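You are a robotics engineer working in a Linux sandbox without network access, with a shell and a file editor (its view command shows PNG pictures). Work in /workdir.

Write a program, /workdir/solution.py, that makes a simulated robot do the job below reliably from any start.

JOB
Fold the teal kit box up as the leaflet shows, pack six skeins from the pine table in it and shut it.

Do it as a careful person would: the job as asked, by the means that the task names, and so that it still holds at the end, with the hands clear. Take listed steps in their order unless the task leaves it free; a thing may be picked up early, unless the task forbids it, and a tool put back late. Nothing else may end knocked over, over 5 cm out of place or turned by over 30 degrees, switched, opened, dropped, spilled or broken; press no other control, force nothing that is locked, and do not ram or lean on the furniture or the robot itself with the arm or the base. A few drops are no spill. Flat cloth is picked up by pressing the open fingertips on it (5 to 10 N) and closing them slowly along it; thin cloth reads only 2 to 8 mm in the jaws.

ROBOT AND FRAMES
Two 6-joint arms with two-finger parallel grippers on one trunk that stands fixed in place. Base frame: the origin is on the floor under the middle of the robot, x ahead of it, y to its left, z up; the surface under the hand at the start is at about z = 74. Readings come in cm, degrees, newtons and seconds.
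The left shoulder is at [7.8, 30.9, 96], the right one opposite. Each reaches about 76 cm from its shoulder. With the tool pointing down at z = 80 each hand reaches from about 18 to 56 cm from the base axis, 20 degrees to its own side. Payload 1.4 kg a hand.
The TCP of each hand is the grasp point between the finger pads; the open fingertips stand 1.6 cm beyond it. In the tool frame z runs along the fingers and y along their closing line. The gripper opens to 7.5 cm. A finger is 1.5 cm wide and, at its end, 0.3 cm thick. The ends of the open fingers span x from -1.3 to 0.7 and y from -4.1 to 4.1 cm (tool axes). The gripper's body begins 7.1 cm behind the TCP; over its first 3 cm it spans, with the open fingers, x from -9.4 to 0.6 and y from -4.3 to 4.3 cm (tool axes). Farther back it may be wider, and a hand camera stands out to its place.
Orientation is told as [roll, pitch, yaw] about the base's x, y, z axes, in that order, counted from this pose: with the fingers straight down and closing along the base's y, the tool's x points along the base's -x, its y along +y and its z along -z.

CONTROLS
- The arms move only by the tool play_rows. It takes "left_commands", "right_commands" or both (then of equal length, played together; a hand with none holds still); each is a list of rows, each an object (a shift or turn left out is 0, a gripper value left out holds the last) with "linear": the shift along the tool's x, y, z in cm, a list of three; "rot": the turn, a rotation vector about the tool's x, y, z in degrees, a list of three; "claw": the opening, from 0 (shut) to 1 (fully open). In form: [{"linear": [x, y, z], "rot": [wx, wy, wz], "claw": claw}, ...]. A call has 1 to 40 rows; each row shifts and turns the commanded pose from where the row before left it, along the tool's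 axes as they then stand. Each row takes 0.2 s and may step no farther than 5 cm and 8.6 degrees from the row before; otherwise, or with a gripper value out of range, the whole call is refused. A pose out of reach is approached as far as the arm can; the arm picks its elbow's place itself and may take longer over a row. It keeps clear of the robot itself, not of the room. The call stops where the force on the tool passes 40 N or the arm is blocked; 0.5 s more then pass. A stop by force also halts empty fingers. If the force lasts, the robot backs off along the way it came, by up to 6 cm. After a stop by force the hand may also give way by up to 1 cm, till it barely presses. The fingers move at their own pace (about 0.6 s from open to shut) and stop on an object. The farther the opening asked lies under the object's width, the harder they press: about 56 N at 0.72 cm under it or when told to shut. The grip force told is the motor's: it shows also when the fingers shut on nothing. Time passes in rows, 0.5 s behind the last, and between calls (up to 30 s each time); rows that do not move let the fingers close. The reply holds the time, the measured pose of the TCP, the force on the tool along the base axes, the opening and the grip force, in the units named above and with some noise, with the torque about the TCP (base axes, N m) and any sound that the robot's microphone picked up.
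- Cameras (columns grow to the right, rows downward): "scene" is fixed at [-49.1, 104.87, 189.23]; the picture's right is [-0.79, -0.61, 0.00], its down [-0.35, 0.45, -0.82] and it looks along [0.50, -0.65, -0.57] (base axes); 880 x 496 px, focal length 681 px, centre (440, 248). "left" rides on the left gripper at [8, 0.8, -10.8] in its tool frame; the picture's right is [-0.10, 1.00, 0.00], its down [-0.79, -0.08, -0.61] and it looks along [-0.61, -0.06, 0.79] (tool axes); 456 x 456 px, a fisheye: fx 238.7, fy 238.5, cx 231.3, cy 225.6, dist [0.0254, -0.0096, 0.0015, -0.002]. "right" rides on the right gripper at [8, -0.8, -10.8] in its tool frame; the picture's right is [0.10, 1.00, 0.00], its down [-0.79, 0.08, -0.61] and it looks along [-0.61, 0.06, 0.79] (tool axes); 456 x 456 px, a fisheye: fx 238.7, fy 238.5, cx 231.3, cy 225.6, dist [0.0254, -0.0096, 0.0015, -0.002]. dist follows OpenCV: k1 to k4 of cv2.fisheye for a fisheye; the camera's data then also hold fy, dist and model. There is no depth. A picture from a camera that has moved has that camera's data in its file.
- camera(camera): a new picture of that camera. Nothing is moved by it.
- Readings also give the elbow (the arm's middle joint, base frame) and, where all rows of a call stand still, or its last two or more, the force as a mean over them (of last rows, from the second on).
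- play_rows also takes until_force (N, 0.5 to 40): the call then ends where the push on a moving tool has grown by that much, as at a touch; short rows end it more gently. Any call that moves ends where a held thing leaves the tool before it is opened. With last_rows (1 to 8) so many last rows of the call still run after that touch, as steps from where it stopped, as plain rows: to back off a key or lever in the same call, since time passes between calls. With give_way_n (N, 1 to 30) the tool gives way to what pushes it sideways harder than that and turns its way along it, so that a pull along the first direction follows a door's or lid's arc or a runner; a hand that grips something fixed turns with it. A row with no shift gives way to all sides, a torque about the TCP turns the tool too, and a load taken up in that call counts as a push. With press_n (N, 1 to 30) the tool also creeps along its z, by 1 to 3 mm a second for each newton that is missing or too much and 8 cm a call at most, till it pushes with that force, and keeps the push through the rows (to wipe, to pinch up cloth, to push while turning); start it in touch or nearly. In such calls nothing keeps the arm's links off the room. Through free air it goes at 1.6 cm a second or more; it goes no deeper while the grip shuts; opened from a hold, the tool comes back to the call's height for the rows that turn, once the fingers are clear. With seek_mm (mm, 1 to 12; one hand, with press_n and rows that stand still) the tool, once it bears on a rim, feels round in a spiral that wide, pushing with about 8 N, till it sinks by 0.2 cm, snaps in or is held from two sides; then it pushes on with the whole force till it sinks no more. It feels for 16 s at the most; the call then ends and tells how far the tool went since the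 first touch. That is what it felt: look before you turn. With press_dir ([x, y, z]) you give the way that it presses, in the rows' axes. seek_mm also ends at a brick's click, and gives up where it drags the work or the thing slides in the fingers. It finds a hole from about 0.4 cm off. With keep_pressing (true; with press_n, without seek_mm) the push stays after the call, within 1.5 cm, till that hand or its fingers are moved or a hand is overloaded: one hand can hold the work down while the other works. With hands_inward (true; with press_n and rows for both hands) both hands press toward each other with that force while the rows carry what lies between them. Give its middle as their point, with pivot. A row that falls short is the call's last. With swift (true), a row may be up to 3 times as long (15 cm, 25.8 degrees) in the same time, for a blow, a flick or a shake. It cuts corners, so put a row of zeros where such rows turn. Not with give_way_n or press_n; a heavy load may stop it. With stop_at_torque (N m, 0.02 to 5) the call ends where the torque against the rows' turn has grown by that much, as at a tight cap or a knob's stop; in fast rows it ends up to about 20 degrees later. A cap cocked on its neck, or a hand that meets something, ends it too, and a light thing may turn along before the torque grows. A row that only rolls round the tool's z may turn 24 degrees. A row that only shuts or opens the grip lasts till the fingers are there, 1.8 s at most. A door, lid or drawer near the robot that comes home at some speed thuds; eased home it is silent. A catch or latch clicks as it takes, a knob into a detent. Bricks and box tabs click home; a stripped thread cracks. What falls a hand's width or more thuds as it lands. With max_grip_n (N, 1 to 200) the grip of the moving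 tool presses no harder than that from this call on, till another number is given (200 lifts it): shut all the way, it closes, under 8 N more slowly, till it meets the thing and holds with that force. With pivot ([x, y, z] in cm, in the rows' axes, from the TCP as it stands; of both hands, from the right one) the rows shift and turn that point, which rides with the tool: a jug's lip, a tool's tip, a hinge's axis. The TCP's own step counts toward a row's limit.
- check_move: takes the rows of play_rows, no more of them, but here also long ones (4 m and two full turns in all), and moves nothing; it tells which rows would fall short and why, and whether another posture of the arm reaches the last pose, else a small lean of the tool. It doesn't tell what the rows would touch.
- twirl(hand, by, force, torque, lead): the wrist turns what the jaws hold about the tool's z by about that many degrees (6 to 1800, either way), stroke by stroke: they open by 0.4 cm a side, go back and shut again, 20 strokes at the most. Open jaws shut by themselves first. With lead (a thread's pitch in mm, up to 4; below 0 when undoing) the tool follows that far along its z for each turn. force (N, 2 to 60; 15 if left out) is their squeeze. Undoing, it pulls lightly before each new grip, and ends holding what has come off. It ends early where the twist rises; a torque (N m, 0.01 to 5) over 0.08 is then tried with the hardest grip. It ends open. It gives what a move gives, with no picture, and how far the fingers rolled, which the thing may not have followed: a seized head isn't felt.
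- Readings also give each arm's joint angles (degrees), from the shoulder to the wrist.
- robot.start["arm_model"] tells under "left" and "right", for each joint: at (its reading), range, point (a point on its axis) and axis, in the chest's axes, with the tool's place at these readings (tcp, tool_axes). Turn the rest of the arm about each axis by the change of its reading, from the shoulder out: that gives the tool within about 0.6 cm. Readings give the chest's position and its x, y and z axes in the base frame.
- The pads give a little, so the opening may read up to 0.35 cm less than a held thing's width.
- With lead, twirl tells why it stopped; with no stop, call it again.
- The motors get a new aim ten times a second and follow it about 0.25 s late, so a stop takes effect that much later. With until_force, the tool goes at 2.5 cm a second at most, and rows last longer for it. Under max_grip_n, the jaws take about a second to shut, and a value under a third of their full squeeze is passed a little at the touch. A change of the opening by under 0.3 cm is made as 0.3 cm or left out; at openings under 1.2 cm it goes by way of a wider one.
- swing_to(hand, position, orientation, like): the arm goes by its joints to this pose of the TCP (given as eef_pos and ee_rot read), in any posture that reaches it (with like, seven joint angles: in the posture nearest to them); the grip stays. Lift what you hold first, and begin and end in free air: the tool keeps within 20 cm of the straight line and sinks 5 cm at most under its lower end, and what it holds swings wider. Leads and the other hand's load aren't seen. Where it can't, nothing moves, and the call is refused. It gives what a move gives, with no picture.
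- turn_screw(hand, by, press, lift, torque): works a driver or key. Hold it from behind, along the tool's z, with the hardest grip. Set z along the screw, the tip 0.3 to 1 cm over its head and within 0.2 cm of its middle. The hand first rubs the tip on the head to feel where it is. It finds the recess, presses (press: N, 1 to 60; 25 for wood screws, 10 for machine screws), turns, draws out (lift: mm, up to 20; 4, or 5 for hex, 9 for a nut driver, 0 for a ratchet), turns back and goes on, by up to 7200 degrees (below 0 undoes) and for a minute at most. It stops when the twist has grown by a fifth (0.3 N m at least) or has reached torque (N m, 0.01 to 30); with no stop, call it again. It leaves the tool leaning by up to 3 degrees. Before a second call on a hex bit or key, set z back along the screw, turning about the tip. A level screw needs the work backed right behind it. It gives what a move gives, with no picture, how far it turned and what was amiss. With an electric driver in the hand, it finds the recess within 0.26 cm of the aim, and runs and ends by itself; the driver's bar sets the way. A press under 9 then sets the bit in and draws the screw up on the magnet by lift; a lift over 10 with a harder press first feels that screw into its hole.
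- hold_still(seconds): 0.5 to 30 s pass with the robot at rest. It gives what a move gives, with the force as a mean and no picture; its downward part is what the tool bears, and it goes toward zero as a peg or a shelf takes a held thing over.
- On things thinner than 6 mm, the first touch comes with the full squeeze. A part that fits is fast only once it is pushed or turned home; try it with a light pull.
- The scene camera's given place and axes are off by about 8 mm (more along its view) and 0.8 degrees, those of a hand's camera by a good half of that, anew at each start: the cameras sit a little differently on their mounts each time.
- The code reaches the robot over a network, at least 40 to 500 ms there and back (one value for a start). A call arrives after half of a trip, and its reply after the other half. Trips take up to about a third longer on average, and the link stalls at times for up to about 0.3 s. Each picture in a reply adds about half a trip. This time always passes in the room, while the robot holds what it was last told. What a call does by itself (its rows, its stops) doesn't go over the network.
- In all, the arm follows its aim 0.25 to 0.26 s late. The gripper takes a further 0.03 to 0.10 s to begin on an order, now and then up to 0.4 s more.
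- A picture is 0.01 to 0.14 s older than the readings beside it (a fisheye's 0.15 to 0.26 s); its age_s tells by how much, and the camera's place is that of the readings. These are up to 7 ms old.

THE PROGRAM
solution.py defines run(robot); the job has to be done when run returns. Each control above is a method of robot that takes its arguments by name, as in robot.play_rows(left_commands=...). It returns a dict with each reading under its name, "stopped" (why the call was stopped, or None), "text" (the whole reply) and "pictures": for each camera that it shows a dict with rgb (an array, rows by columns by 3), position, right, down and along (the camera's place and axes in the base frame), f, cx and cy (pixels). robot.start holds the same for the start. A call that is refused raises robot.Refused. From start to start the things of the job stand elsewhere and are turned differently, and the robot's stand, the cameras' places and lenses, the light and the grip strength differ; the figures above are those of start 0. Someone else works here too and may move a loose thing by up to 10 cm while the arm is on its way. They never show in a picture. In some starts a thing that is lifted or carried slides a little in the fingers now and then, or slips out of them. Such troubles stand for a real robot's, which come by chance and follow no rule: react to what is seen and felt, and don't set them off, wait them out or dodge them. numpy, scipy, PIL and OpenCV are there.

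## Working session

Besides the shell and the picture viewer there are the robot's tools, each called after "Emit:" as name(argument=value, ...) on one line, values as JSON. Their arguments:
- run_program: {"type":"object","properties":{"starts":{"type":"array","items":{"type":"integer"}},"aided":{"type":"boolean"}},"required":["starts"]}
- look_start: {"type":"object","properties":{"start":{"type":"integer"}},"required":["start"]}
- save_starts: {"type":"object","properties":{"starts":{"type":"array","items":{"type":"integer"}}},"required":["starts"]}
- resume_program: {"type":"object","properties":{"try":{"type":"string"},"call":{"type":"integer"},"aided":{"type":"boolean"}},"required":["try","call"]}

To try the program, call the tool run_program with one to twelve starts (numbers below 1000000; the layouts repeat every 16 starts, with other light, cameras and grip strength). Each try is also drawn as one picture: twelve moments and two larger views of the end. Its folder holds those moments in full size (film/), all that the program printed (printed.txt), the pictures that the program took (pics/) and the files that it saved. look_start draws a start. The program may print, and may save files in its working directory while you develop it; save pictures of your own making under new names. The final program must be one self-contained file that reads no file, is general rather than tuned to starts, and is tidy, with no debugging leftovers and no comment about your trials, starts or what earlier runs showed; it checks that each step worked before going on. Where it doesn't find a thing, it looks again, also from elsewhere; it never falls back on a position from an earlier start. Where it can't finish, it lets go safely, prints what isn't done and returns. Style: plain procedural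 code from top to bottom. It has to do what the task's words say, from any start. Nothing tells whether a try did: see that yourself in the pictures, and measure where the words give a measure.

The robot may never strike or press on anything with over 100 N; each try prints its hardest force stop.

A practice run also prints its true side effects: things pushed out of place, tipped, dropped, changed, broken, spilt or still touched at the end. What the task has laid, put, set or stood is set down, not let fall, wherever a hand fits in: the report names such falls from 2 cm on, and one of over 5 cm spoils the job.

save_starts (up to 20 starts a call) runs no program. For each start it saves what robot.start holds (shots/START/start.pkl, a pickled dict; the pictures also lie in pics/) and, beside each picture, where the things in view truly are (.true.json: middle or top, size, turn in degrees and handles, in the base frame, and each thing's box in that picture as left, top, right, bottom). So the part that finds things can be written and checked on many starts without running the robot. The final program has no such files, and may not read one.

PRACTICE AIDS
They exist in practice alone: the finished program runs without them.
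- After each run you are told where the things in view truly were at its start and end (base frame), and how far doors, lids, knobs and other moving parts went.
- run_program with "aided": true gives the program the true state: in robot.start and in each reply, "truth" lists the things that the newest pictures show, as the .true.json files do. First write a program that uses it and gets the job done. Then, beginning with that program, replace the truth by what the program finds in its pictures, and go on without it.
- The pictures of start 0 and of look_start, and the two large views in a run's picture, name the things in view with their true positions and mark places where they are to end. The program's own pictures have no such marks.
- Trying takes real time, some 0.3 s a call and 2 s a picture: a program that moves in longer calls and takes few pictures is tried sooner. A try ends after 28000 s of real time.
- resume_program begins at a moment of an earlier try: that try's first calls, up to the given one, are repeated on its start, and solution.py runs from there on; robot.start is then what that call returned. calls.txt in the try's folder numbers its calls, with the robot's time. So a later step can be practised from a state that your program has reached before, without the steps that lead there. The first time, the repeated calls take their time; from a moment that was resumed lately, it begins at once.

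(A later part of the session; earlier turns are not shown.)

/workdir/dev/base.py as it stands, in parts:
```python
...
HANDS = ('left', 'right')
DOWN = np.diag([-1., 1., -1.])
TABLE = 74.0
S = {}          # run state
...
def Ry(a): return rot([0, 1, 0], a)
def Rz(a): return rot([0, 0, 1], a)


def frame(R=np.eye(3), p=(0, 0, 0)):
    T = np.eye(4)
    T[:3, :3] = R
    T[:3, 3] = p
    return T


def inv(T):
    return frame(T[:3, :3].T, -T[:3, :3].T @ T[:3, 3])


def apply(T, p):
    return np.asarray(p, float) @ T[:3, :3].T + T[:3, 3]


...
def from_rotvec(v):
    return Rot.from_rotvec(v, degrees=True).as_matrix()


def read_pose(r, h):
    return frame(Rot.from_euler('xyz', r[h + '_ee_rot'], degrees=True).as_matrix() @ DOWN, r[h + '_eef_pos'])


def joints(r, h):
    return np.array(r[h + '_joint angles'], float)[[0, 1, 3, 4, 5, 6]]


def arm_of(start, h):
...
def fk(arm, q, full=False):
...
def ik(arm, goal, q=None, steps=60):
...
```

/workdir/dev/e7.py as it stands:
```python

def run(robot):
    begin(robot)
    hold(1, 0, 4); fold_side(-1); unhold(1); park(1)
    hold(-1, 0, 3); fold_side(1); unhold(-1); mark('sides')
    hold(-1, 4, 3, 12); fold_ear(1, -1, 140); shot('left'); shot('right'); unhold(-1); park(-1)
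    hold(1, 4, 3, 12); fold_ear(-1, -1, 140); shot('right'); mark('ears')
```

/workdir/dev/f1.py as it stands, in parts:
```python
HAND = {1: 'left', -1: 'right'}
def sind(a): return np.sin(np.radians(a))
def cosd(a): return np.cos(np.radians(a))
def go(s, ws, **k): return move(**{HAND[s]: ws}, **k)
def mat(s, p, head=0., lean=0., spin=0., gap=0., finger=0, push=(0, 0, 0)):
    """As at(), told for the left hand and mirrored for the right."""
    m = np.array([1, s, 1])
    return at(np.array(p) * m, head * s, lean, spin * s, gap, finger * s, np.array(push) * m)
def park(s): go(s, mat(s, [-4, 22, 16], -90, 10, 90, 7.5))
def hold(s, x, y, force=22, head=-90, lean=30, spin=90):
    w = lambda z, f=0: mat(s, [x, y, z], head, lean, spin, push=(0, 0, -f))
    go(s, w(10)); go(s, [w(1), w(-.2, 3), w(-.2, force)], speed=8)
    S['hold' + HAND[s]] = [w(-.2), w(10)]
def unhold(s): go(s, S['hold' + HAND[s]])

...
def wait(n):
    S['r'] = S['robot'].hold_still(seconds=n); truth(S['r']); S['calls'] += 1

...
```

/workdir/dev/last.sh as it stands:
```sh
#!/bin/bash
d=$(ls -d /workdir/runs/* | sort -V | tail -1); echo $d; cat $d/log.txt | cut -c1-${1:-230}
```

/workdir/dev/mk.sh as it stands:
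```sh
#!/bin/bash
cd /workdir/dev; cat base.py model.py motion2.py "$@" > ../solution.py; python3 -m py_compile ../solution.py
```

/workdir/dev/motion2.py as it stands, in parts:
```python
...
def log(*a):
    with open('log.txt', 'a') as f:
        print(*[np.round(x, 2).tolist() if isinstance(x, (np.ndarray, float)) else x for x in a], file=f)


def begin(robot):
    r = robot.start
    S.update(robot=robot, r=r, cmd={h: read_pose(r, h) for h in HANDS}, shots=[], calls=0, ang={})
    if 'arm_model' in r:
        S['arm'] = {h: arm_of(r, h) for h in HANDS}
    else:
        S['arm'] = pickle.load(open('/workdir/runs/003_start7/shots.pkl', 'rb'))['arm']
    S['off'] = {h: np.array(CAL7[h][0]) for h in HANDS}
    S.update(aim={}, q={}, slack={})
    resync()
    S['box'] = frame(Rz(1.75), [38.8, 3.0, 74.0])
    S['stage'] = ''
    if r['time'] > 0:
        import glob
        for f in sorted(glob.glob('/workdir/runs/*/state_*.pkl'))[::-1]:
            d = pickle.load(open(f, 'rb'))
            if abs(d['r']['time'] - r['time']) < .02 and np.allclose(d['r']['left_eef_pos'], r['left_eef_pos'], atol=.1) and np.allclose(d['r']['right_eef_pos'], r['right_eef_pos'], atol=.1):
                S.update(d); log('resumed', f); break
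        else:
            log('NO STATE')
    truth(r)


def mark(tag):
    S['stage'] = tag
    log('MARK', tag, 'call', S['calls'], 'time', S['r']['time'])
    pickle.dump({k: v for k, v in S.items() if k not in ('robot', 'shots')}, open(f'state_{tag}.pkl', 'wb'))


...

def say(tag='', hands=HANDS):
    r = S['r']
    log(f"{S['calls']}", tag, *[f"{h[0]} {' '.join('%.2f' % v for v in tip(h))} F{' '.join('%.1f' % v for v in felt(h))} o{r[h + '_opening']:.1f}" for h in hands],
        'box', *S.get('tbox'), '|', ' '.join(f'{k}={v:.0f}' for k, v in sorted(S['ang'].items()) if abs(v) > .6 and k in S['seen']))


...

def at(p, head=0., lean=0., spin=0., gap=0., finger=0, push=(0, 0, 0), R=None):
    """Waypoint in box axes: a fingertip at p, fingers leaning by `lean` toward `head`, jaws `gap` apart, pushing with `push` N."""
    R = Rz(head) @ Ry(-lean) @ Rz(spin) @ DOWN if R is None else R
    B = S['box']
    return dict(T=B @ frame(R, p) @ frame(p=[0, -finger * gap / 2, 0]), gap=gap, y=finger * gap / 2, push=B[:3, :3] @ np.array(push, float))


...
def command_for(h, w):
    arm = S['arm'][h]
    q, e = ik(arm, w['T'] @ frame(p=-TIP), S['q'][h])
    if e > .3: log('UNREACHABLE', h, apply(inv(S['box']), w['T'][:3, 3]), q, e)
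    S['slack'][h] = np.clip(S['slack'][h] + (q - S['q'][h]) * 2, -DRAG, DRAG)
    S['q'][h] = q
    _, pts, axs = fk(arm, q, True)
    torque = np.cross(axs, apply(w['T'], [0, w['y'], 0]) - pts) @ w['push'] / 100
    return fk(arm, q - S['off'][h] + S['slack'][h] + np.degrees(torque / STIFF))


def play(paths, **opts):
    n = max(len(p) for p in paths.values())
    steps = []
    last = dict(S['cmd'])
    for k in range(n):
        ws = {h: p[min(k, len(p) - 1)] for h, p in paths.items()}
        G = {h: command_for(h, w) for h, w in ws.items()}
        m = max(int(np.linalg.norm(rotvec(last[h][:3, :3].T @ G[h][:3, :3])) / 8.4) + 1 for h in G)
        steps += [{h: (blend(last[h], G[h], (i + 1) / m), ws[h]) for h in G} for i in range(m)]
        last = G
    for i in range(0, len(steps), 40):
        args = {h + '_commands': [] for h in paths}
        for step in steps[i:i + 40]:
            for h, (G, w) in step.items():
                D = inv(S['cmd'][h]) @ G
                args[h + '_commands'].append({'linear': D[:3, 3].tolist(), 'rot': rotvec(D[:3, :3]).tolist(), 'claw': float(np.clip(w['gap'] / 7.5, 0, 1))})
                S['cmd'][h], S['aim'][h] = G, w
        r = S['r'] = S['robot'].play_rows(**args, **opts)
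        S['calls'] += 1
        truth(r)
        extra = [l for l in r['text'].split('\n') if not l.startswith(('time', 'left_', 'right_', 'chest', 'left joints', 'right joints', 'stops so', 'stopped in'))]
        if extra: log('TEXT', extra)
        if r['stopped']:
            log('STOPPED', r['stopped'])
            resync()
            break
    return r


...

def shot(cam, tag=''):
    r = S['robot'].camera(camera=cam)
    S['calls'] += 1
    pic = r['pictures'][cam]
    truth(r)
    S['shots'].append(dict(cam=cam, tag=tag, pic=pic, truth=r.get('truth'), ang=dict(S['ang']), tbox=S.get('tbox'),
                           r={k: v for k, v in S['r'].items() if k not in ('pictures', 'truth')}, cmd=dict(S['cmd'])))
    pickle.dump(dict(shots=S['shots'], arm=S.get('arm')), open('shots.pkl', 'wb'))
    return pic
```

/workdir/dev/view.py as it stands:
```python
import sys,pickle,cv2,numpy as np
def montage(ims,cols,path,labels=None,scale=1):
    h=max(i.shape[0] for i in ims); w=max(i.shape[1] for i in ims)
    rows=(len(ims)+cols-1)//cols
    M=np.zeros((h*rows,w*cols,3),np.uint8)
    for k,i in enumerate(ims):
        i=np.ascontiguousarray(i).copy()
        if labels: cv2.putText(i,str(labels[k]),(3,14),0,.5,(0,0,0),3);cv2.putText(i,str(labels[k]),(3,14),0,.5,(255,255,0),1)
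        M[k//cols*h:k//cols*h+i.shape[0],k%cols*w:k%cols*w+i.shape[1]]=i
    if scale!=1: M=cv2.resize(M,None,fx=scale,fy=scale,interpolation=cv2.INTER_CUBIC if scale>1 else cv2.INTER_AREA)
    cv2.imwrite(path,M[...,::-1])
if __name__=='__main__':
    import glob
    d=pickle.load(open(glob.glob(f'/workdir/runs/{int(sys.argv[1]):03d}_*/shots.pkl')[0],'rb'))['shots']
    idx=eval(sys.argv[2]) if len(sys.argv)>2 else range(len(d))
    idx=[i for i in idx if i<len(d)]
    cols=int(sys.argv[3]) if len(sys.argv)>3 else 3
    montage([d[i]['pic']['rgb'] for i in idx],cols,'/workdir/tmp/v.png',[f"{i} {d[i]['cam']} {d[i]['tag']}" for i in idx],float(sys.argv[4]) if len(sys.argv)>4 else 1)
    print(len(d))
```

View /workdir/tmp/v.png

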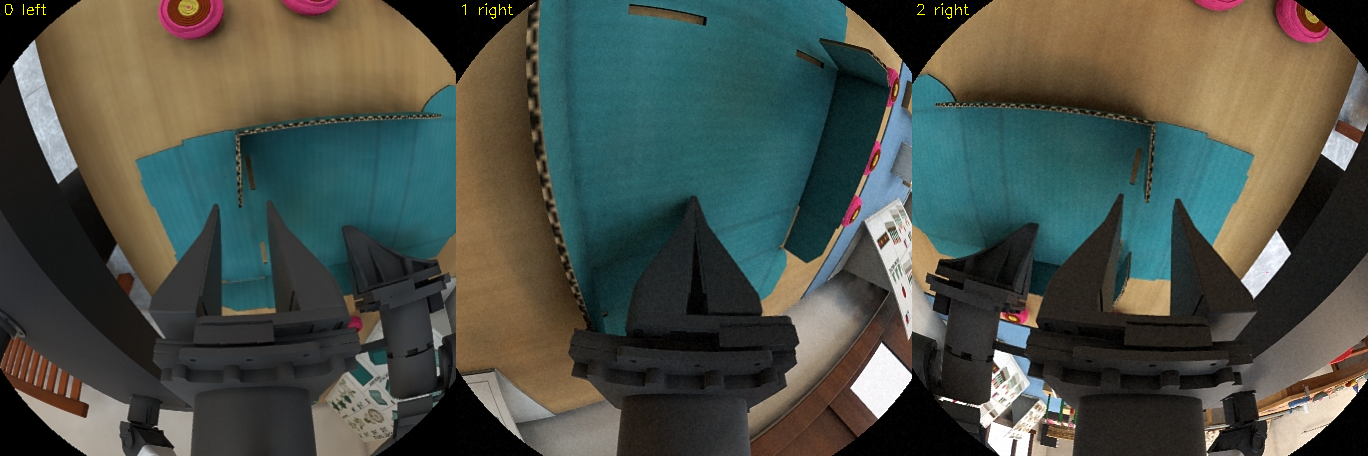

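```bash
cd /workdir/dev
cat > f2.py <<'E'

def lift_front(s, y=3):
    H = [HAND[s]]
    t = lambda x, z, f=(0, 0), lean=8, gap=7.5: mat(s, [x, y, z], 0, lean, -90, gap, -1, [f[0], 0, f[1]])
    go(s, [t(-18, 12), t(-18, 1.5)]); shot(H[0], 'edge')
    go(s, [t(-17.6, -.4, (0, -2)), t(-16.5, -.4, (2, -2)), t(-16.5, -.4, (7, -1))], speed=5); say('edge', H)
    def w(a, N, low=.45):
        return t(-6.9 - 9.7 * cosd(a), 9.85 * sind(a) - low, (N, (3 - N * sind(a)) / cosd(a) if a < 50 else 0))
    for a, N, low in ((12, 7, .5), (25, 6, .6), (40, 5, .8), (55, 4, 1), (70, 3.5, 1.3), (90, 3, 1.6)):
        go(s, [w(a - 7, N, low), w(a, N, low)], speed=8); say(a, H)
    shot(H[0], 'up')
    wait(4)
    go(s, [t(-13, 8), t(-13, 13)]); say('free', H)

def roll_front(s, y=3):
    H = [HAND[s]]
    t = lambda x, z, f=(0, 0), gap=4.5, lean=0: mat(s, [x, y, z], 0, lean, -90, gap, 1, [f[0], 0, f[1]])
    go(s, [t(-13.5, 13), t(-13.5, 8)]); go(s, t(-8, 8, (3, 0)), speed=8); say('push', H)
    w = lambda a, u=6, gap=4.5, r=3.7: t(-6.7 + r * sind(a), 4.8 + r * cosd(a), (u * cosd(a), -u * sind(a)), gap)
    for a in (20, 45, 70, 90):
        go(s, [w(a - 10), w(a)], speed=6); say(a, H)
    shot(H[0], 'flat'); shot(HAND[-s], 'flat'); mark('half')
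    go(s, t(-3.1, 3.6, (0, -5), 4.6), speed=6); say('down', H)
    go(s, t(-3.6, 2.4, (0, -5), 3.6), speed=6); say('down', H); shot(H[0], 'down')
    go(s, t(-4.0, 1.3, (0, -2), 3.1), speed=6); say('down', H)
    go(s, [t(-5.0, 1.3, (0, 0), 2.1), t(-6.5, 1.3, (0, 0), 0)], speed=3, max_grip_n=40); wait(2); say('shut', H); shot(H[0], 'shut')
    go(s, t(-5.0, 1.3, (0, 0), 3.1), speed=3); wait(1); say('open', H)
    go(s, t(-5.0, 12, (0, 0), 3.1)); say('free', H); shot(H[0], 'free')
E
cat > e8.py <<'E'

def run(robot):
    begin(robot)
    unhold(1); go(-1, mat(-1, [-12, 3, 14], 0, 8, -90, 7.5, -1))
    hold(1, 2, 6, 22, -90, 25, 90)
    lift_front(-1, 4); mark('front'); roll_front(-1, 4); mark('rolled')
E
./mk.sh f1.py f2.py e8.py
```

```text
(no output)
```

Emit:
resume_program(try="018_start7", call=44, aided=true)

```text
start 7: the program crashed; ended at 114 s after 0 calls; force stops 0; side effects: kit box is still touched; picture: runs/019_start7/film.png
truly, at the start (base frame, cm): teal kit box middle [38.8, 3.0, 74.1], turned -88.0 degrees; skein middle [23.3, -20.6, 75.3], turned -82.0 degrees; teal kit box inside top [39.0, 3.0, 74.3], turned -88.0 degrees; skein middle [47.6, 26.2, 75.3], turned -132.0 degrees; skein middle [30.4, 23.2, 75.3], turned -168.0 degrees; skein middle [47.4, -24.0, 75.3], turned 50.0 degrees; skein middle [39.3, 24.1, 75.3], turned -139.0 degrees; skein middle [30.8, -19.7, 75.3], turned -31.0 degrees; teal kit box right front ear middle [29.7, -9.3, 74.1], turned to -0.0 degrees (shut 90.0, open 0.0); teal kit box right side middle [39.2, -9.0, 74.1], turned to 0.0 degrees (shut 90.0, open 0.0); teal kit box left side middle [38.5, 15.0, 74.1], turned to 0.0 degrees (shut 90.0, open 0.0); teal kit box left front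 ear middle [29.0, 14.7, 74.1], turned to -0.0 degrees (shut 90.0, open 0.0); teal kit box front wall middle [29.5, 2.7, 74.1], turned to -0.0 degrees (shut 90.0, open 0.0); teal kit box wall top middle [26.8, 2.7, 74.1], turned to -0.0 degrees (shut 90.0, open 0.0); teal kit box inner wall middle [24.2, 2.6, 74.1], turned to -0.0 degrees (shut 90.0, open 0.0); teal kit box right back ear middle [48.4, -8.7, 74.1], turned to 0.0 degrees (shut 90.0, open 0.0)
truly, at the end (base frame, cm): teal kit box middle [38.9, 2.9, 74.1], turned -88.0 degrees; skein middle [23.3, -20.6, 75.3], turned -82.0 degrees; teal kit box inside top [39.1, 2.9, 74.3], turned -88.0 degrees; skein middle [47.6, 26.2, 75.3], turned -132.0 degrees; skein middle [30.4, 23.2, 75.3], turned -168.0 degrees; skein middle [47.4, -24.0, 75.3], turned 50.0 degrees; skein middle [39.3, 24.1, 75.3], turned -138.0 degrees; skein middle [30.8, -19.7, 75.3], turned -31.0 degrees; teal kit box right front ear middle [32.1, -4.5, 77.0], turned to 81.8 degrees (shut 90.0, open 0.0); teal kit box back wall middle [48.2, 3.2, 74.1], turned to 0.0 degrees (shut 90.0, open 0.0); teal kit box left side middle [38.6, 13.0, 76.5], turned to 79.2 degrees (shut 90.0, open 0.0); teal kit box left back ear middle [47.8, 13.3, 76.4], turned to -1.3 degrees (shut 90.0, open 0.0); teal kit box right side middle [39.2, -7.2, 76.5], turned to 79.5 degrees (shut 90.0, open 0.0); teal kit box left front ear middle [31.7, 9.9, 77.0], turned to 81.6 degrees (shut 90.0, open 0.0); teal kit box front wall middle [29.6, 2.6, 74.2], turned to 0.0 degrees (shut 90.0, open 0.0); teal kit box wall top middle [26.9, 2.5, 74.2], turned to -0.0 degrees (shut 90.0, open 0.0)
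truly, parts that move: teal kit box right front ear turns from 90 (shut) to 0 (open) degrees: -0 at the start, -2.6 to 139.4 on the way, 81.8 at the end; teal kit box right side turns from 90 (shut) to 0 (open) degrees: 0 at the start, 0 to 135.7 on the way, 79.5 at the end; teal kit box left side turns from 90 (shut) to 0 (open) degrees: 0 at the start, 0 to 135.2 on the way, 79.2 at the end; teal kit box left front ear turns from 90 (shut) to 0 (open) degrees: -0 at the start, -1.7 to 139.1 on the way, 81.6 at the end; teal kit box front wall turns from 90 (shut) to 0 (open) degrees: -0 at the start, -0 to -0 on the way, 0 at the end; teal kit box wall top turns from 90 (shut) to 0 (open) degrees: -0 at the start, -0 to -0 on the way, -0 at the end; teal kit box inner wall turns from 90 (shut) to 0 (open) degrees: -0 at the start, -0 to -0 on the way, -0 at the end; teal kit box right back ear turns from 90 (shut) to 0 (open) degrees: 0 at the start, -2.6 to 0 on the way, -1.2 at the end
Traceback (most recent call last):
  File "solution.py", line 428, in run
    unhold(1); go(-1, mat(-1, [-12, 3, 14], 0, 8, -90, 7.5, -1))
    ~~~~~~^^^
  File "solution.py", line 363, in unhold
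    def unhold(s): go(s, S['hold' + HAND[s]])
                         ~^^^^^^^^^^^^^^^^^^
KeyError: 'holdleft'
```

```bash
cd /workdir; dev/last.sh; python3 dev/view.py 19 "range(8)" 4 .9
```

```text
/workdir/runs/019_start7
NO STATETraceback (most recent call last):
  File "/workdir/dev/view.py", line 14, in <module>
    d=pickle.load(open(glob.glob(f'/workdir/runs/{int(sys.argv[1]):03d}_*/shots.pkl')[0],'rb'))['shots']
                       ~~~~~~~~~~~~~~~~~~~~~~~~~~~~~~~~~~~~~~~~~~~~~~~~~~~~~~~~~~~~~~^^^
IndexError: list index out of range
```

```bash
cd /workdir/dev; sed -i "s/abs(d\['r'\]\['time'\] - r\['time'\]) < .02/abs(d['r']['time'] - r['time']) < 1.5/" motion2.py; ./mk.sh f1.py f2.py e8.py
cat > v.sh <<'E'
#!/bin/bash
# latest run's shots: v.sh "[idx]" cols scale
n=$(ls -d /workdir/runs/* | sort -V | tail -1 | xargs basename | cut -d_ -f1); python3 /workdir/dev/view.py $((10#$n)) "${1:-range(8)}" ${2:-4} ${3:-.9}
E
chmod +x v.sh
```

```text
(no output)
```

Emit:
resume_program(try="018_start7", call=44, aided=true)

```text
start 7: the program ran to its end; ended at 158 s after 35 calls; force stops 0; side effects: kit box is still touched; kit box left side is still touched; picture: runs/020_start7/film.png
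truly, at the start (base frame, cm): teal kit box middle [38.8, 3.0, 74.1], turned -88.0 degrees; skein middle [23.3, -20.6, 75.3], turned -82.0 degrees; teal kit box inside top [39.0, 3.0, 74.3], turned -88.0 degrees; skein middle [47.6, 26.2, 75.3], turned -132.0 degrees; skein middle [30.4, 23.2, 75.3], turned -168.0 degrees; skein middle [47.4, -24.0, 75.3], turned 50.0 degrees; skein middle [39.3, 24.1, 75.3], turned -139.0 degrees; skein middle [30.8, -19.7, 75.3], turned -31.0 degrees; teal kit box right front ear middle [29.7, -9.3, 74.1], turned to -0.0 degrees (shut 90.0, open 0.0); teal kit box right side middle [39.2, -9.0, 74.1], turned to 0.0 degrees (shut 90.0, open 0.0); teal kit box left side middle [38.5, 15.0, 74.1], turned to 0.0 degrees (shut 90.0, open 0.0); teal kit box left front ear middle [29.0, 14.7, 74.1], turned to -0.0 degrees (shut 90.0, open 0.0); teal kit box front wall middle [29.5, 2.7, 74.1], turned to -0.0 degrees (shut 90.0, open 0.0); teal kit box wall top middle [26.8, 2.7, 74.1], turned to -0.0 degrees (shut 90.0, open 0.0); teal kit box inner wall middle [24.2, 2.6, 74.1], turned to -0.0 degrees (shut 90.0, open 0.0); teal kit box right back ear middle [48.4, -8.7, 74.1], turned to 0.0 degrees (shut 90.0, open 0.0)
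truly, at the end (base frame, cm): teal kit box middle [39.5, 2.9, 74.1], turned -87.0 degrees; skein middle [23.3, -20.6, 75.3], turned -82.0 degrees; teal kit box inside top [39.7, 2.9, 74.3], turned -87.0 degrees; skein middle [47.6, 26.2, 75.3], turned -132.0 degrees; skein middle [30.4, 23.2, 75.3], turned -168.0 degrees; skein middle [47.4, -24.0, 75.3], turned 50.0 degrees; skein middle [39.3, 24.1, 75.3], turned -138.0 degrees; skein middle [30.8, -19.7, 75.3], turned -31.0 degrees; teal kit box left side middle [38.9, 13.1, 76.5], turned to 76.8 degrees (shut 90.0, open 0.0); teal kit box left back ear middle [48.1, 13.6, 76.4], turned to -1.3 degrees (shut 90.0, open 0.0); teal kit box left front ear middle [32.1, 9.9, 77.1], turned to 81.5 degrees (shut 90.0, open 0.0); teal kit box back wall middle [48.8, 3.4, 74.1], turned to 0.0 degrees (shut 90.0, open 0.0); teal kit box right front ear middle [32.9, -4.8, 77.0], turned to 81.8 degrees (shut 90.0, open 0.0); teal kit box front wall middle [30.3, 2.4, 74.2], turned to 0.1 degrees (shut 90.0, open 0.0); teal kit box wall top middle [27.6, 2.2, 74.2], turned to -0.1 degrees (shut 90.0, open 0.0); teal kit box right side middle [40.1, -7.2, 76.5], turned to 78.6 degrees (shut 90.0, open 0.0)
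truly, parts that move: teal kit box right front ear turns from 90 (shut) to 0 (open) degrees: -0 at the start, -0 to 87.3 on the way, 81.8 at the end; teal kit box right side turns from 90 (shut) to 0 (open) degrees: 0 at the start, 0 to 79.5 on the way, 78.6 at the end; teal kit box left side turns from 90 (shut) to 0 (open) degrees: 0 at the start, 0 to 79.2 on the way, 76.8 at the end; teal kit box left front ear turns from 90 (shut) to 0 (open) degrees: -0 at the start, -0 to 81.6 on the way, 81.5 at the end; teal kit box front wall turns from 90 (shut) to 0 (open) degrees: -0 at the start, -0 to 6.6 on the way, 0.1 at the end; teal kit box wall top turns from 90 (shut) to 0 (open) degrees: -0 at the start, -0.1 to 4.2 on the way, -0.1 at the end; teal kit box inner wall turns from 90 (shut) to 0 (open) degrees: -0 at the start, -0.1 to 3.6 on the way, -0.1 at the end; teal kit box right back ear turns from 90 (shut) to 0 (open) degrees: 0 at the start, 0 to 0 on the way, 0 at the end
```

```bash
cd /workdir; dev/last.sh; dev/v.sh
```

```text
/workdir/runs/020_start7
resumed /workdir/runs/018_start7/state_ears.pkl
TEXT ['left hand out of reach, approached as far as the arm can: row 9 (row 9: the arm would meet the other arm; short by 0.8 cm and 1.0 degrees)']
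51 edge r -15.89 -4.96 0.00 F6.0 1.4 -2.8 o7.5 box 39.7 3.0 74.1 4.0 0 | bearL=-1 fearL=82 fearR=82 sideL=77
52 12 r -15.54 -4.95 1.98 F5.4 1.6 0.8 o7.5 box 39.7 3.0 74.1 4.0 0 | bearL=-1 fearL=82 fearR=82 front=7 inner=4 rim=4 sideL=77
53 25 r -13.86 -4.36 3.90 F2.7 1.2 0.5 o7.5 box 39.8 3.0 74.1 5.0 0 | bearL=-1 fearL=82 fearR=82 sideL=77
54 40 r -11.25 -3.31 5.96 F-0.2 0.2 0.4 o7.5 box 39.8 3.0 74.1 5.0 0 | bearL=-1 fearL=82 fearR=82 sideL=77
55 55 r -9.94 -3.32 7.68 F-0.0 -0.1 -0.9 o7.5 box 39.8 3.0 74.1 5.0 0 | bearL=-1 fearL=82 fearR=82 sideL=77
56 70 r -8.00 -3.47 8.47 F0.1 -0.0 -1.0 o7.5 box 39.8 3.0 74.1 5.0 0 | bearL=-1 fearL=82 fearR=82 sideL=77 sideR=79
57 90 r -4.85 -3.56 8.79 F0.2 0.0 -1.5 o7.5 box 39.8 3.0 74.1 5.0 0 | bearL=-1 fearL=82 fearR=82 sideL=77 sideR=79
60 free r -12.66 -4.10 13.06 F-0.5 0.4 -0.4 o7.5 box 39.8 2.9 74.1 4.0 0 | bearL=-1 fearL=82 fearR=82 sideL=77
MARK front call 60 time 137.9
62 push r -6.27 -3.53 8.44 F0.1 -0.2 0.9 o4.4 box 39.8 2.9 74.1 4.0 0 | bearL=-1 fearL=82 fearR=82 sideL=77
63 20 r -2.17 -3.25 8.61 F0.3 -0.1 -0.5 o4.4 box 39.8 2.9 74.1 4.0 0 | bearL=-1 fearL=82 fearR=82 sideL=77 sideR=79
64 45 r -1.66 -3.49 7.15 F0.0 0.1 -0.5 o4.4 box 39.8 2.9 74.1 4.0 0 | bearL=-1 fearL=82 fearR=82 sideL=77 sideR=79
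65 70 r -2.43 -3.81 5.09 F-0.1 -0.1 -0.7 o4.4 box 39.8 2.9 74.1 4.0 0 | bearL=-1 fearL=82 fearR=82 sideL=77 sideR=79
66 90 r -3.77 -4.32 3.37 F-0.0 0.0 -1.0 o4.4 box 39.8 2.9 74.1 4.0 0 | bearL=-1 fearL=82 fearR=82 sideL=77 sideR=79
MARK half call 68 time 145.4
69 down r -3.88 -4.35 2.35 F0.1 0.2 -0.5 o4.7 box 39.8 2.9 74.1 4.0 0 | bearL=-1 fearL=82 fearR=82 sideL=77 sideR=79
70 down r -4.52 -4.37 1.01 F0.1 0.1 -0.1 o3.6 box 39.8 2.9 74.1 4.0 0 | bearL=-1 fearL=82 fearR=82 sideL=77 sideR=79
72 down r -4.58 -4.07 0.73 F0.5 -0.1 -0.9 o3.2 box 39.8 2.9 74.1 4.0 0 | bearL=-1 fearL=82 fearR=82 sideL=77 sideR=79
74 shut r -6.26 -3.85 1.19 F-0.6 -0.0 0.9 o0.2 box 39.5 2.9 74.1 3.0 0 | bearL=-1 fearL=82 fearR=87 sideL=77 sideR=79
77 open r -4.94 -3.96 1.31 F-0.3 0.1 0.3 o3.1 box 39.5 2.9 74.1 3.0 0 | bearL=-1 fearL=82 fearR=82 sideL=77 sideR=79
78 free r -5.17 -4.16 12.09 F-0.3 0.2 0.8 o3.1 box 39.5 2.9 74.1 3.0 0 | bearL=-1 fearL=82 fearR=82 sideL=77 sideR=79
MARK rolled call 79 time 157.3
7
```

```bash
cd /workdir/dev; cat > coll.py <<'E'
# dev only: sphere model of the arms, clearance logging and a dry robot
def hand_spheres(gap):
    out = []
    for d in (0.15, 1, 2, 3, 4, 5.2, 6.5, 7.5):
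        t = np.interp(d, [0, 2, 4, 5.5, 8], [.3, .7, 1.4, 2.6, 2.7]); w = np.interp(d, [0, 2, 4, 6, 7, 8], [1.4, 3, 5, 8.5, 10, 10])
        for x in np.linspace(.7 - t / 2, .7 - w + t / 2, 5):
            out += [(x, s * (gap / 2 + t / 2), 1.6 - d, t / 2, 0) for s in (1, -1)]
    out += [(x, y, -8.4, 1.3, 1) for x in np.linspace(-8.1, -.7, 5) for y in (-3, -1, 1, 3)]
    out += [(-4.4, 0, z, 3., 1) for z in (-11, -13, -15, -17, -19)]
    out += [(x, 0, -11.5, 1.2, 2) for x in (0, 2, 4, 6)] + [(9, 0, -12.2, 2.9, 2)]
    return np.array(out)
def spheres(h, q, gap):
    T, p, a = fk(S['arm'][h], q, True)
    H = hand_spheres(gap); H[:, :3] = apply(T, H[:, :3])
    w = apply(T, [-4.4, 0, 0]); w = w + T[:3, 2] * ((p[4] - w) @ T[:3, 2])
    c = lambda i: p[i] + a[i] * ((w - p[i]) @ a[i])
    out5 = a[4] * np.sign(a[4] @ (w - c(3)))
    more = [np.r_[w + out5 * d, 3.3, 3] for d in (0, 4, 6.5)] + [np.r_[c(3) + (c(2) - c(3)) * s, 3.8, 4] for s in np.linspace(0, 1, 8)]
    return np.r_[H, more]
PART = ['finger', 'body', 'cam', 'j5', 'forearm']
def clearance(qs, gaps):
    A, B = [spheres(h, qs[h], gaps[h]) for h in HANDS]
    D = np.linalg.norm(A[:, None, :3] - B[None, :, :3], axis=2) - A[:, None, 3] - B[None, :, 3]
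    i, j = np.unravel_index(D.argmin(), D.shape)
    out = {'hands': (D.min(), PART[int(A[i, 4])] + '/' + PART[int(B[j, 4])])}
    for h, X in zip(HANDS, (A, B)):
        X = X[X[:, 4] > 0]; z = X[:, 2] - X[:, 3] - TABLE
        out['table' + h[0]] = (z.min(), PART[int(X[z.argmin(), 4])])
    for h, X in zip(HANDS, (A, B)):
        d = np.linalg.norm(np.maximum(np.abs(X[:, :3] - [PLAT[0] - 15, 0, PLAT[1] - 2.5]) - [15, 38, 2.5], 0), axis=1) - X[:, 3]
        out['plat' + h[0]] = (d.min(), PART[int(X[d.argmin(), 4])])
    return out
PLAT = (15., 90.)
class Dry:
    def __init__(s, start):
        s.start = start; s.r = dict(start); s.arm = {h: arm_of(start, h) for h in HANDS}
        s.T = {h: read_pose(start, h) for h in HANDS}; s.q = {h: joints(start, h) for h in HANDS}
        s.r.update(text='', stopped=None)
    def play_rows(s, **k):
        s.r = dict(s.r)
        for h in HANDS:
            for row in k.get(h + '_commands', []):
                s.T[h] = s.T[h] @ frame(from_rotvec(row['rot']), row['linear']); s.r[h + '_opening'] = row['claw'] * 7.5
            s.q[h] = ik(s.arm[h], s.T[h], S['q'][h])[0]
            s.r[h + '_eef_pos'] = s.T[h][:3, 3]; s.r[h + '_ee_rot'] = Rot.from_matrix(s.T[h][:3, :3] @ DOWN).as_euler('xyz', degrees=True)
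            s.r[h + '_joint angles'] = np.insert(s.q[h], 2, 0)
        return s.r
    def hold_still(s, **k): return s.r
    def camera(s, camera): return dict(s.r, pictures={camera: None})
E
python3 - <<'E'
s=open('motion2.py').read()
s=s.replace("""        G = {h: command_for(h, w) for h, w in ws.items()}
""","""        G = {h: command_for(h, w) for h, w in ws.items()}
        if S.get('dry'):
            for key, v in clearance(S['q'], {h: ws.get(h, S['aim'][h])['gap'] for h in HANDS}).items():
                worst[key] = min(worst.get(key, v), v)
""").replace("""    steps = []
    last""","""    steps, worst = [], {}
    last""").replace("""    for i in range(0, len(steps), 40):""","""    bad = [f'{k} {v[0]:.1f} {v[1]}' for k, v in worst.items() if v[0] < (3 if k == 'hands' else 2 if k[0] == 'p' else 3)]
    if bad: log('TIGHT', S['calls'] + 1, *bad)
    for i in range(0, len(steps), 40):""")
s=s.replace("""    if e > .3: log('UNREACHABLE', h, apply(inv(S['box']), w['T'][:3, 3]), q, e)""","""    if e > .3 and S.get('said') != S['calls']:
        S['said'] = S['calls']; log('UNREACHABLE', S['calls'] + 1, h, apply(inv(S['box']), w['T'][:3, 3]), q.round(), e)""")
s=s.replace("def say(tag='', hands=HANDS):\n","def say(tag='', hands=HANDS):\n    if S.get('dry'): return\n")
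s=s.replace("def shot(cam, tag=''):\n","def shot(cam, tag=''):\n    if S.get('dry'): S['calls'] += 1; return\n")
s=s.replace("""    log('MARK', tag,""","""    if S.get('dry'): return log('MARK', tag, S['calls'])
    log('MARK', tag,""")
s=s.replace("""    with open('log.txt', 'a') as f:""","""    with open('/dev/stdout' if S.get('dry') else 'log.txt', 'a') as f:""")
open('motion2.py','w').write(s)
E
cat > dry.py <<'E'
import sys
exec(open('/workdir/solution.py').read()+open('/workdir/dev/coll.py').read())
st=pickle.load(open('/workdir/shots/7/start.pkl','rb'))
S['dry']=True
if len(sys.argv)>1:
    d=pickle.load(open(sys.argv[1],'rb')); rb=Dry(st); st2=dict(d['r']); st2.pop('arm_model',None)
    rb.start=st2; rb.r=dict(st2,text='',stopped=None); rb.T=dict(d['cmd'])
    run(rb)
else: run(Dry(st))
E
python3 dry.py ../runs/018_start7/state_ears.pkl; python3 - <<'E'
exec(open('base.py').read())
st=pickle.load(open('/workdir/shots/7/start.pkl','rb'));a=arm_of(st,'left')
print(a['range'].tolist(),a['at'],a['point'].round(1),a['axis'].round(2),a['tool'].round(2),sep='\n'); print(list(st))
E
```

```text
[[-148.0, 173.0], [-88.0, 118.0], [2.0, 175.0], [-88.0, 88.0], [2.0, 178.0], [-118.0, 118.0]]
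[16.   13.   91.24 75.62 89.78 16.  ]
[[  6.   30.   91.9]
 [  7.9  29.4  96. ]
 [ 13.7  27.8 121.7]
 [ 37.9  20.8 121.5]
 [ 41.7  19.7 114.1]
 [ 37.9  20.8 110.6]]
[[ 0.    0.   -1.  ]
 [ 0.28  0.96  0.  ]
 [ 0.28  0.96  0.  ]
 [ 0.28  0.96  0.  ]
 [ 0.96 -0.28  0.  ]
 [-0.    0.    1.  ]]
[[-1.    0.    0.   33.54]
 [ 0.    1.   -0.   20.76]
 [-0.   -0.   -1.   97.49]
 [ 0.    0.    0.    1.  ]]
['stopped', 'text', 'time', 'left_eef_pos', 'left_ee_rot', 'left_force', 'left_ft_torque', 'left_opening', 'left_gripper_force', 'left_joint angles', 'left_elbow', 'right_eef_pos', 'right_ee_rot', 'right_force', 'right_ft_torque', 'right_opening', 'right_gripper_force', 'right_joint angles', 'right_elbow', 'chest position', 'chest axes', 'pictures', 'arm_model']
```

```bash
cd /workdir/dev; python3 - <<'E'
s=open('motion2.py').read()
s=s.replace("""    with open('/dev/stdout' if S.get('dry') else 'log.txt', 'a') as f:
        print(*[np.round(x, 2).tolist() if isinstance(x, (np.ndarray, float)) else x for x in a], file=f)""","""    with open('/dev/null' if S.get('dry') else 'log.txt', 'a') as f:
        print(*[np.round(x, 2).tolist() if isinstance(x, (np.ndarray, float)) else x for x in a], file=None if S.get('dry') else f)""")
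open('motion2.py','w').write(s)
s=open('coll.py').read()
s=s.replace("out5 = a[4] * np.sign(a[4] @ (w - c(3)))","out5 = a[4] * np.sign(a[4] @ (p[4] - w))")
open('coll.py','w').write(s)
E
./mk.sh f1.py f2.py e8.py; python3 dry.py ../runs/018_start7/state_ears.pkl; echo; ./mk.sh f1.py e7.py; python3 dry.py
```

```text
resumed /workdir/runs/018_start7/state_ears.pkl
TIGHT 45 hands 2.4 cam/j5
TEXT ['']
TIGHT 46 hands 0.8 cam/finger
TEXT ['']
TIGHT 47 hands 1.9 cam/finger
TEXT ['']
TEXT ['']
TIGHT 49 platr 2.0 finger
TEXT ['']
TEXT ['']
TEXT ['']
TEXT ['']
TEXT ['']
TEXT ['']
TEXT ['']
TEXT ['']
TEXT ['']
MARK front 60
TEXT ['']
TEXT ['']
TEXT ['']
TEXT ['']
TEXT ['']
TEXT ['']
MARK half 68
TEXT ['']
TEXT ['']
TEXT ['']
TEXT ['']
TEXT ['']
TEXT ['']
MARK rolled 79

TEXT ['']
TEXT ['']
TEXT ['']
TEXT ['']
TEXT ['']
TEXT ['']
TEXT ['']
TEXT ['']
TEXT ['']
TEXT ['']
TEXT ['']
TEXT ['']
TEXT ['']
TEXT ['']
TEXT ['']
TEXT ['']
TEXT ['']
TEXT ['']
TEXT ['']
TEXT ['']
TEXT ['']
MARK sides 23
TEXT ['']
TEXT ['']
TEXT ['']
TEXT ['']
TEXT ['']
TEXT ['']
TEXT ['']
TIGHT 34 hands 2.6 j5/cam
TEXT ['']
TEXT ['']
TEXT ['']
TEXT ['']
TEXT ['']
TEXT ['']
TEXT ['']
TEXT ['']
TEXT ['']
MARK ears 44
```

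```bash
cd /workdir/dev; python3 - <<'E'
s=open('motion2.py').read()
s=s.replace("if extra: log","if any(extra): log")
s=s.replace("def at(p, head=0., lean=0., spin=0., gap=0., finger=0, push=(0, 0, 0), R=None):","def at(p, head=0., lean=0., spin=0., gap=0., finger=0, push=(0, 0, 0), R=None, tilt=0.):")
s=s.replace("Rz(spin) @ DOWN if R is None else R","Rz(spin) @ DOWN @ Ry(tilt) if R is None else R")
open('motion2.py','w').write(s)
s=open('f1.py').read()
s=s.replace("push=(0, 0, 0)):\n    \"\"\"As","push=(0, 0, 0), tilt=0.):\n    \"\"\"As").replace("np.array(push) * m)","np.array(push) * m, tilt=tilt)")
s=s.replace("""def hold(s, x, y, force=22, head=-90, lean=30, spin=90):
    w = lambda z, f=0: mat(s, [x, y, z], head, lean, spin, push=(0, 0, -f))
    go(s, w(10)); go(s, [w(1), w(-.2, 3), w(-.2, force)], speed=8)""","""def hold(s, x, y, force=22, head=-90, lean=30, spin=90, brace=(0, 0)):
    w = lambda z, f=0, k=0: mat(s, [x, y, z], head, lean, spin, push=(k * brace[0], k * brace[1], -f))
    go(s, w(10)); go(s, [w(1), w(-.2, 3), w(-.2, force), w(-.2, force, 1)], speed=8)""")
open('f1.py','w').write(s)
s=open('f2.py').read()
a=s.index("    go(s, [t(-17.6"); b=s.index("    shot(H[0], 'up')")
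s=s[:a]+'''    go(s, [t(-17.4, -.3, (0, -4)), t(-16.6, -.3, (2, -4)), t(-16.6, -.3, (8, -2))], speed=5); say('edge', H)
    def w(a, n, u=3):
        return t(-6.9 - 9.6 * cosd(a), 9.6 * sind(a) - .3, (n * cosd(a) + u * sind(a), u * cosd(a) - n * sind(a)), gap=np.interp(a, [30, 60], [7.5, 3]))
    for a, n, u in ((12, 8, 1.5), (25, 8, 2.5), (40, 8, 2.5), (55, 7, 2.5), (70, 6, 2.5), (90, 5, 2.5)):
        go(s, [w(a - 7, n, u), w(a, n, u)], speed=8); say(a, H)
'''+s[b:]
s=s.replace("go(s, [t(-13, 8), t(-13, 13)]); say('free', H)","go(s, [w(75, 0, 0), t(-13, 8, gap=3), t(-13, 13, gap=3)]); say('free', H)")
open('f2.py','w').write(s)
E
cat > e8.py <<'E'

def run(robot):
    begin(robot)
    unhold(1); go(1, mat(1, [2, 10, 10], -90, 25, 60)); go(-1, mat(-1, [-12, 2, 14], 0, 8, -90, 7.5, -1))
    hold(1, 2.5, 3.5, 24, -90, 25, 60, (-3, 0))
    lift_front(-1, 2); mark('front'); roll_front(-1, 3); mark('rolled')
E
./mk.sh f1.py f2.py e8.py; python3 dry.py ../runs/018_start7/state_ears.pkl
```

```text
resumed /workdir/runs/018_start7/state_ears.pkl
TIGHT 45 hands 2.4 cam/j5
TIGHT 48 hands 1.8 forearm/j5
TIGHT 49 hands 0.2 forearm/j5
TIGHT 50 hands 1.1 forearm/j5 platr 1.9 finger
TIGHT 57 hands 1.4 forearm/j5
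TIGHT 58 hands -0.8 forearm/j5
TIGHT 61 hands 0.1 forearm/j5
MARK front 61
TIGHT 62 hands 2.9 forearm/j5
TIGHT 63 hands 1.8 forearm/j5
TIGHT 64 hands 0.2 forearm/j5
TIGHT 65 hands -0.4 forearm/j5
TIGHT 66 hands -0.6 forearm/j5
TIGHT 67 hands -0.4 forearm/j5
MARK half 69
TIGHT 70 hands 0.2 forearm/j5
TIGHT 71 hands 1.0 forearm/j5
TIGHT 73 hands 1.7 forearm/j5
TIGHT 74 hands 2.1 forearm/j5
TIGHT 77 hands 2.4 forearm/j5
TIGHT 79 hands -0.6 forearm/j5
MARK rolled 80
```

```bash
cd /workdir/dev; sed -i 's/hold(1, 2.5, 3.5, 24, -90, 25, 60/hold(1, 2.5, 3.5, 24, -90, 35, 70/; s/\[2, 10, 10\], -90, 25, 60/[2, 10, 10], -90, 35, 70/' e8.py
python3 - <<'E'
s=open('f2.py').read()
s=s.replace("gap=7.5: mat(s, [x, y, z], 0, lean, -90, gap, -1, [f[0], 0, f[1]])","gap=7.5: mat(s, [x, y, z], 0, lean, -90, gap, -1, [f[0], 0, f[1]], np.interp(z, [6, 9], [0, 0]))")
s=s.replace("gap, 1, [f[0], 0, f[1]])","gap, 1, [f[0], 0, f[1]], 0)")
open('f2.py','w').write(s)
E
./mk.sh f1.py f2.py e8.py; python3 dry.py ../runs/018_start7/state_ears.pkl
```

```text
resumed /workdir/runs/018_start7/state_ears.pkl
TIGHT 45 hands 2.4 cam/j5
TIGHT 49 hands 2.6 forearm/j5
TIGHT 50 platr 1.9 finger
TIGHT 58 hands 1.7 forearm/j5
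TIGHT 61 hands 2.3 forearm/j5
MARK front 61
TIGHT 64 hands 2.5 forearm/j5
TIGHT 65 hands 2.1 forearm/j5
TIGHT 66 hands 1.8 forearm/j5
TIGHT 67 hands 1.8 forearm/j5
MARK half 69
TIGHT 70 hands 1.8 body/finger
TIGHT 71 hands 2.1 body/finger
TIGHT 73 hands 2.6 body/finger
TIGHT 79 hands 2.1 forearm/j5
MARK rolled 80
```

Emit:
resume_program(try="018_start7", call=44, aided=true)

```text
start 7: the program ran to its end; ended at 159 s after 36 calls; force stops 0; side effects: none; picture: runs/021_start7/film.png
truly, at the start (base frame, cm): teal kit box middle [38.8, 3.0, 74.1], turned -88.0 degrees; skein middle [23.3, -20.6, 75.3], turned -82.0 degrees; teal kit box inside top [39.0, 3.0, 74.3], turned -88.0 degrees; skein middle [47.6, 26.2, 75.3], turned -132.0 degrees; skein middle [30.4, 23.2, 75.3], turned -168.0 degrees; skein middle [47.4, -24.0, 75.3], turned 50.0 degrees; skein middle [39.3, 24.1, 75.3], turned -139.0 degrees; skein middle [30.8, -19.7, 75.3], turned -31.0 degrees; teal kit box right front ear middle [29.7, -9.3, 74.1], turned to -0.0 degrees (shut 90.0, open 0.0); teal kit box right side middle [39.2, -9.0, 74.1], turned to 0.0 degrees (shut 90.0, open 0.0); teal kit box left side middle [38.5, 15.0, 74.1], turned to 0.0 degrees (shut 90.0, open 0.0); teal kit box left front ear middle [29.0, 14.7, 74.1], turned to -0.0 degrees (shut 90.0, open 0.0); teal kit box front wall middle [29.5, 2.7, 74.1], turned to -0.0 degrees (shut 90.0, open 0.0); teal kit box wall top middle [26.8, 2.7, 74.1], turned to -0.0 degrees (shut 90.0, open 0.0); teal kit box inner wall middle [24.2, 2.6, 74.1], turned to -0.0 degrees (shut 90.0, open 0.0); teal kit box right back ear middle [48.4, -8.7, 74.1], turned to 0.0 degrees (shut 90.0, open 0.0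)
truly, at the end (base frame, cm): teal kit box middle [38.9, 2.9, 74.2], turned -88.0 degrees; skein middle [23.3, -20.6, 75.3], turned -82.0 degrees; teal kit box inside top [39.1, 2.9, 74.3], turned -88.0 degrees; skein middle [47.6, 26.2, 75.3], turned -132.0 degrees; skein middle [30.4, 23.2, 75.3], turned -168.0 degrees; skein middle [47.4, -24.0, 75.3], turned 50.0 degrees; skein middle [39.3, 24.1, 75.3], turned -138.0 degrees; skein middle [30.8, -19.7, 75.3], turned -31.0 degrees; teal kit box left side middle [38.6, 13.0, 76.5], turned to 79.2 degrees (shut 90.0, open 0.0); teal kit box back wall middle [48.2, 3.2, 74.2], turned to 0.0 degrees (shut 90.0, open 0.0); teal kit box left back ear middle [47.8, 13.3, 76.4], turned to -1.3 degrees (shut 90.0, open 0.0); teal kit box left front ear middle [31.7, 9.9, 77.0], turned to 81.6 degrees (shut 90.0, open 0.0); teal kit box front wall middle [29.6, 2.6, 74.2], turned to 0.0 degrees (shut 90.0, open 0.0); teal kit box right front ear middle [32.1, -4.5, 77.0], turned to 81.8 degrees (shut 90.0, open 0.0); teal kit box right side middle [39.2, -7.2, 76.5], turned to 79.5 degrees (shut 90.0, open 0.0); teal kit box wall top middle [26.9, 2.5, 74.2], turned to -0.0 degrees (shut 90.0, open 0.0)
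truly, parts that move: teal kit box right front ear turns from 90 (shut) to 0 (open) degrees: -0 at the start, -0 to 81.8 on the way, 81.8 at the end; teal kit box right side turns from 90 (shut) to 0 (open) degrees: 0 at the start, 0 to 79.5 on the way, 79.5 at the end; teal kit box left side turns from 90 (shut) to 0 (open) degrees: 0 at the start, 0 to 79.2 on the way, 79.2 at the end; teal kit box left front ear turns from 90 (shut) to 0 (open) degrees: -0 at the start, -0 to 81.6 on the way, 81.6 at the end; teal kit box front wall turns from 90 (shut) to 0 (open) degrees: -0 at the start, -0 to -0 on the way, 0 at the end; teal kit box wall top turns from 90 (shut) to 0 (open) degrees: -0 at the start, -0 to -0 on the way, -0 at the end; teal kit box inner wall turns from 90 (shut) to 0 (open) degrees: -0 at the start, -0 to -0 on the way, -0 at the end; teal kit box right back ear turns from 90 (shut) to 0 (open) degrees: 0 at the start, 0 to 0 on the way, 0 at the end
```

```bash
cd /workdir; dev/last.sh; dev/v.sh
```

```text
/workdir/runs/021_start7
resumed /workdir/runs/018_start7/state_ears.pkl
TEXT ['left hand out of reach, approached as far as the arm can: row 6 (row 6: the arm would meet the other arm; short by 0.8 cm and 0.0 degrees)']
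TEXT ["right hand out of reach, approached as far as the arm can: row 7 (row 7: the arm would meet the robot's body; short by 2.7 cm and 0.0 degrees)"]
52 edge r -12.28 -1.55 2.40 F3.6 1.9 -10.5 o7.5 box 38.9 2.9 74.2 2.0 0 | bearL=-1 fearL=82 fearR=82 sideL=79
53 12 r -11.48 -0.76 5.27 F4.1 1.9 -12.7 o7.5 box 38.9 2.9 74.2 2.0 0 | bearL=-1 fearL=82 fearR=82 sideL=79
54 25 r -10.67 -0.89 7.15 F4.0 1.9 -12.1 o7.5 box 38.9 2.9 74.2 2.0 0 | bearL=-1 fearL=82 fearR=82 sideL=79
55 40 r -9.71 -1.00 8.88 F4.2 1.9 -12.5 o6.0 box 38.9 2.9 74.2 2.0 0 | bearL=-1 fearL=82 fearR=82 sideL=79
56 55 r -9.23 -1.28 10.28 F4.7 1.7 -13.7 o4.0 box 38.9 2.9 74.2 2.0 0 | bearL=-1 fearL=82 fearR=82 sideL=79
57 70 r -7.93 -1.61 10.93 F4.0 1.4 -12.4 o2.9 box 38.9 2.9 74.2 2.0 0 | bearL=-1 fearL=82 fearR=82 sideL=79 sideR=80
58 90 r -5.90 -1.81 11.05 F3.5 0.9 -11.8 o2.9 box 38.9 2.9 74.2 2.0 0 | bearL=-1 fearL=82 fearR=82 sideL=79 sideR=80
61 free r -13.05 -2.15 16.02 F3.5 1.3 -15.6 o2.9 box 38.9 2.9 74.2 2.0 0 | bearL=-1 fearL=82 fearR=82 sideL=79 sideR=80
MARK front call 61 time 139.2
63 push r -6.31 -2.58 11.30 F4.7 1.2 -11.3 o4.5 box 38.9 2.9 74.2 2.0 0 | bearL=-1 fearL=82 fearR=82 sideL=79
64 20 r -2.11 -2.26 11.62 F5.2 1.5 -10.7 o4.5 box 38.9 2.9 74.2 2.0 0 | bearL=-1 fearL=82 fearR=82 sideL=79 sideR=80
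65 45 r -1.78 -2.42 9.84 F4.6 1.1 -11.5 o4.5 box 38.9 2.9 74.2 2.0 0 | bearL=-1 fearL=82 fearR=82 sideL=79 sideR=80
66 70 r -2.43 -2.48 7.85 F3.8 0.5 -11.3 o4.5 box 38.9 2.9 74.2 2.0 0 | bearL=-1 fearL=82 fearR=82 sideL=79 sideR=80
67 90 r -3.89 -3.34 6.03 F3.0 0.5 -11.1 o4.5 box 38.9 2.9 74.2 2.0 0 | bearL=-1 fearL=82 fearR=82 sideL=79 sideR=80
MARK half call 69 time 146.4
70 down r -4.07 -3.36 4.82 F3.0 0.5 -10.0 o4.5 box 38.9 2.9 74.2 2.0 0 | bearL=-1 fearL=82 fearR=82 sideL=79 sideR=80
71 down r -4.55 -3.36 3.77 F2.8 0.5 -10.1 o3.7 box 38.9 2.9 74.2 2.0 0 | bearL=-1 fearL=82 fearR=82 sideL=79 sideR=80
73 down r -4.53 -3.04 3.59 F3.1 0.4 -10.5 o3.0 box 38.9 2.9 74.2 2.0 0 | bearL=-1 fearL=82 fearR=82 sideL=79 sideR=80
75 shut r -6.75 -2.86 4.06 F2.7 0.4 -11.5 o0.0 box 38.9 2.9 74.2 2.0 0 | bearL=-1 fearL=82 fearR=82 sideL=79
78 open r -5.22 -2.85 4.04 F3.4 0.6 -10.3 o3.1 box 38.9 2.9 74.2 2.0 0 | bearL=-1 fearL=82 fearR=82 sideL=79
79 free r -5.27 -2.73 14.82 F4.2 0.5 -13.9 o3.1 box 38.9 2.9 74.2 2.0 0 | bearL=-1 fearL=82 fearR=82 sideL=79 sideR=80
MARK rolled call 80 time 159.0
7
```

```bash
cd /workdir/dev
python3 - <<'E'
s=open('motion2.py').read()
s=s.replace("if r['stopped']:","if r['stopped'] or 'out of reach' in r['text']:").replace("(3 if k == 'hands' else 2 if k[0] == 'p' else 3)","(3.5 if k == 'hands' else 4.5 if k[0] == 'p' else 3)")
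open('motion2.py','w').write(s)
s=open('f2.py').read()
s=s.replace("go(s, [t(-18, 12), t(-18, 1.5)])","go(s, [t(-13, 8), t(-14, 2.5), t(-17.6, 1.5)])")
s=s.replace("np.interp(z, [6, 9], [0, 0])","np.interp(z, [4, 8], [0, -10])").replace("gap, 1, [f[0], 0, f[1]], 0)","gap, 1, [f[0], 0, f[1]], -10)")
open('f2.py','w').write(s)
E
cat > e8.py <<'E'

def run(robot):
    begin(robot)
    go(-1, mat(-1, [-12, 5, 10], 0, 8, -90, 7.5, -1)); unhold(1)
    hold(1, 3.5, 3.5, 26, -90, 35, 75, (-3, 0))
    lift_front(-1, 3); mark('front'); roll_front(-1, 3); mark('rolled')
E
./mk.sh f1.py f2.py e8.py; python3 dry.py ../runs/018_start7/state_ears.pkl
```

```text
resumed /workdir/runs/018_start7/state_ears.pkl
TIGHT 46 hands 2.8 cam/finger
TIGHT 49 platr 3.0 finger
TIGHT 51 platr 3.6 finger
TIGHT 52 platr 4.1 finger
TIGHT 53 platr 4.0 finger
MARK front 60
TIGHT 61 platr 3.1 finger
TIGHT 62 platr 4.4 finger
MARK half 68
MARK rolled 79
```

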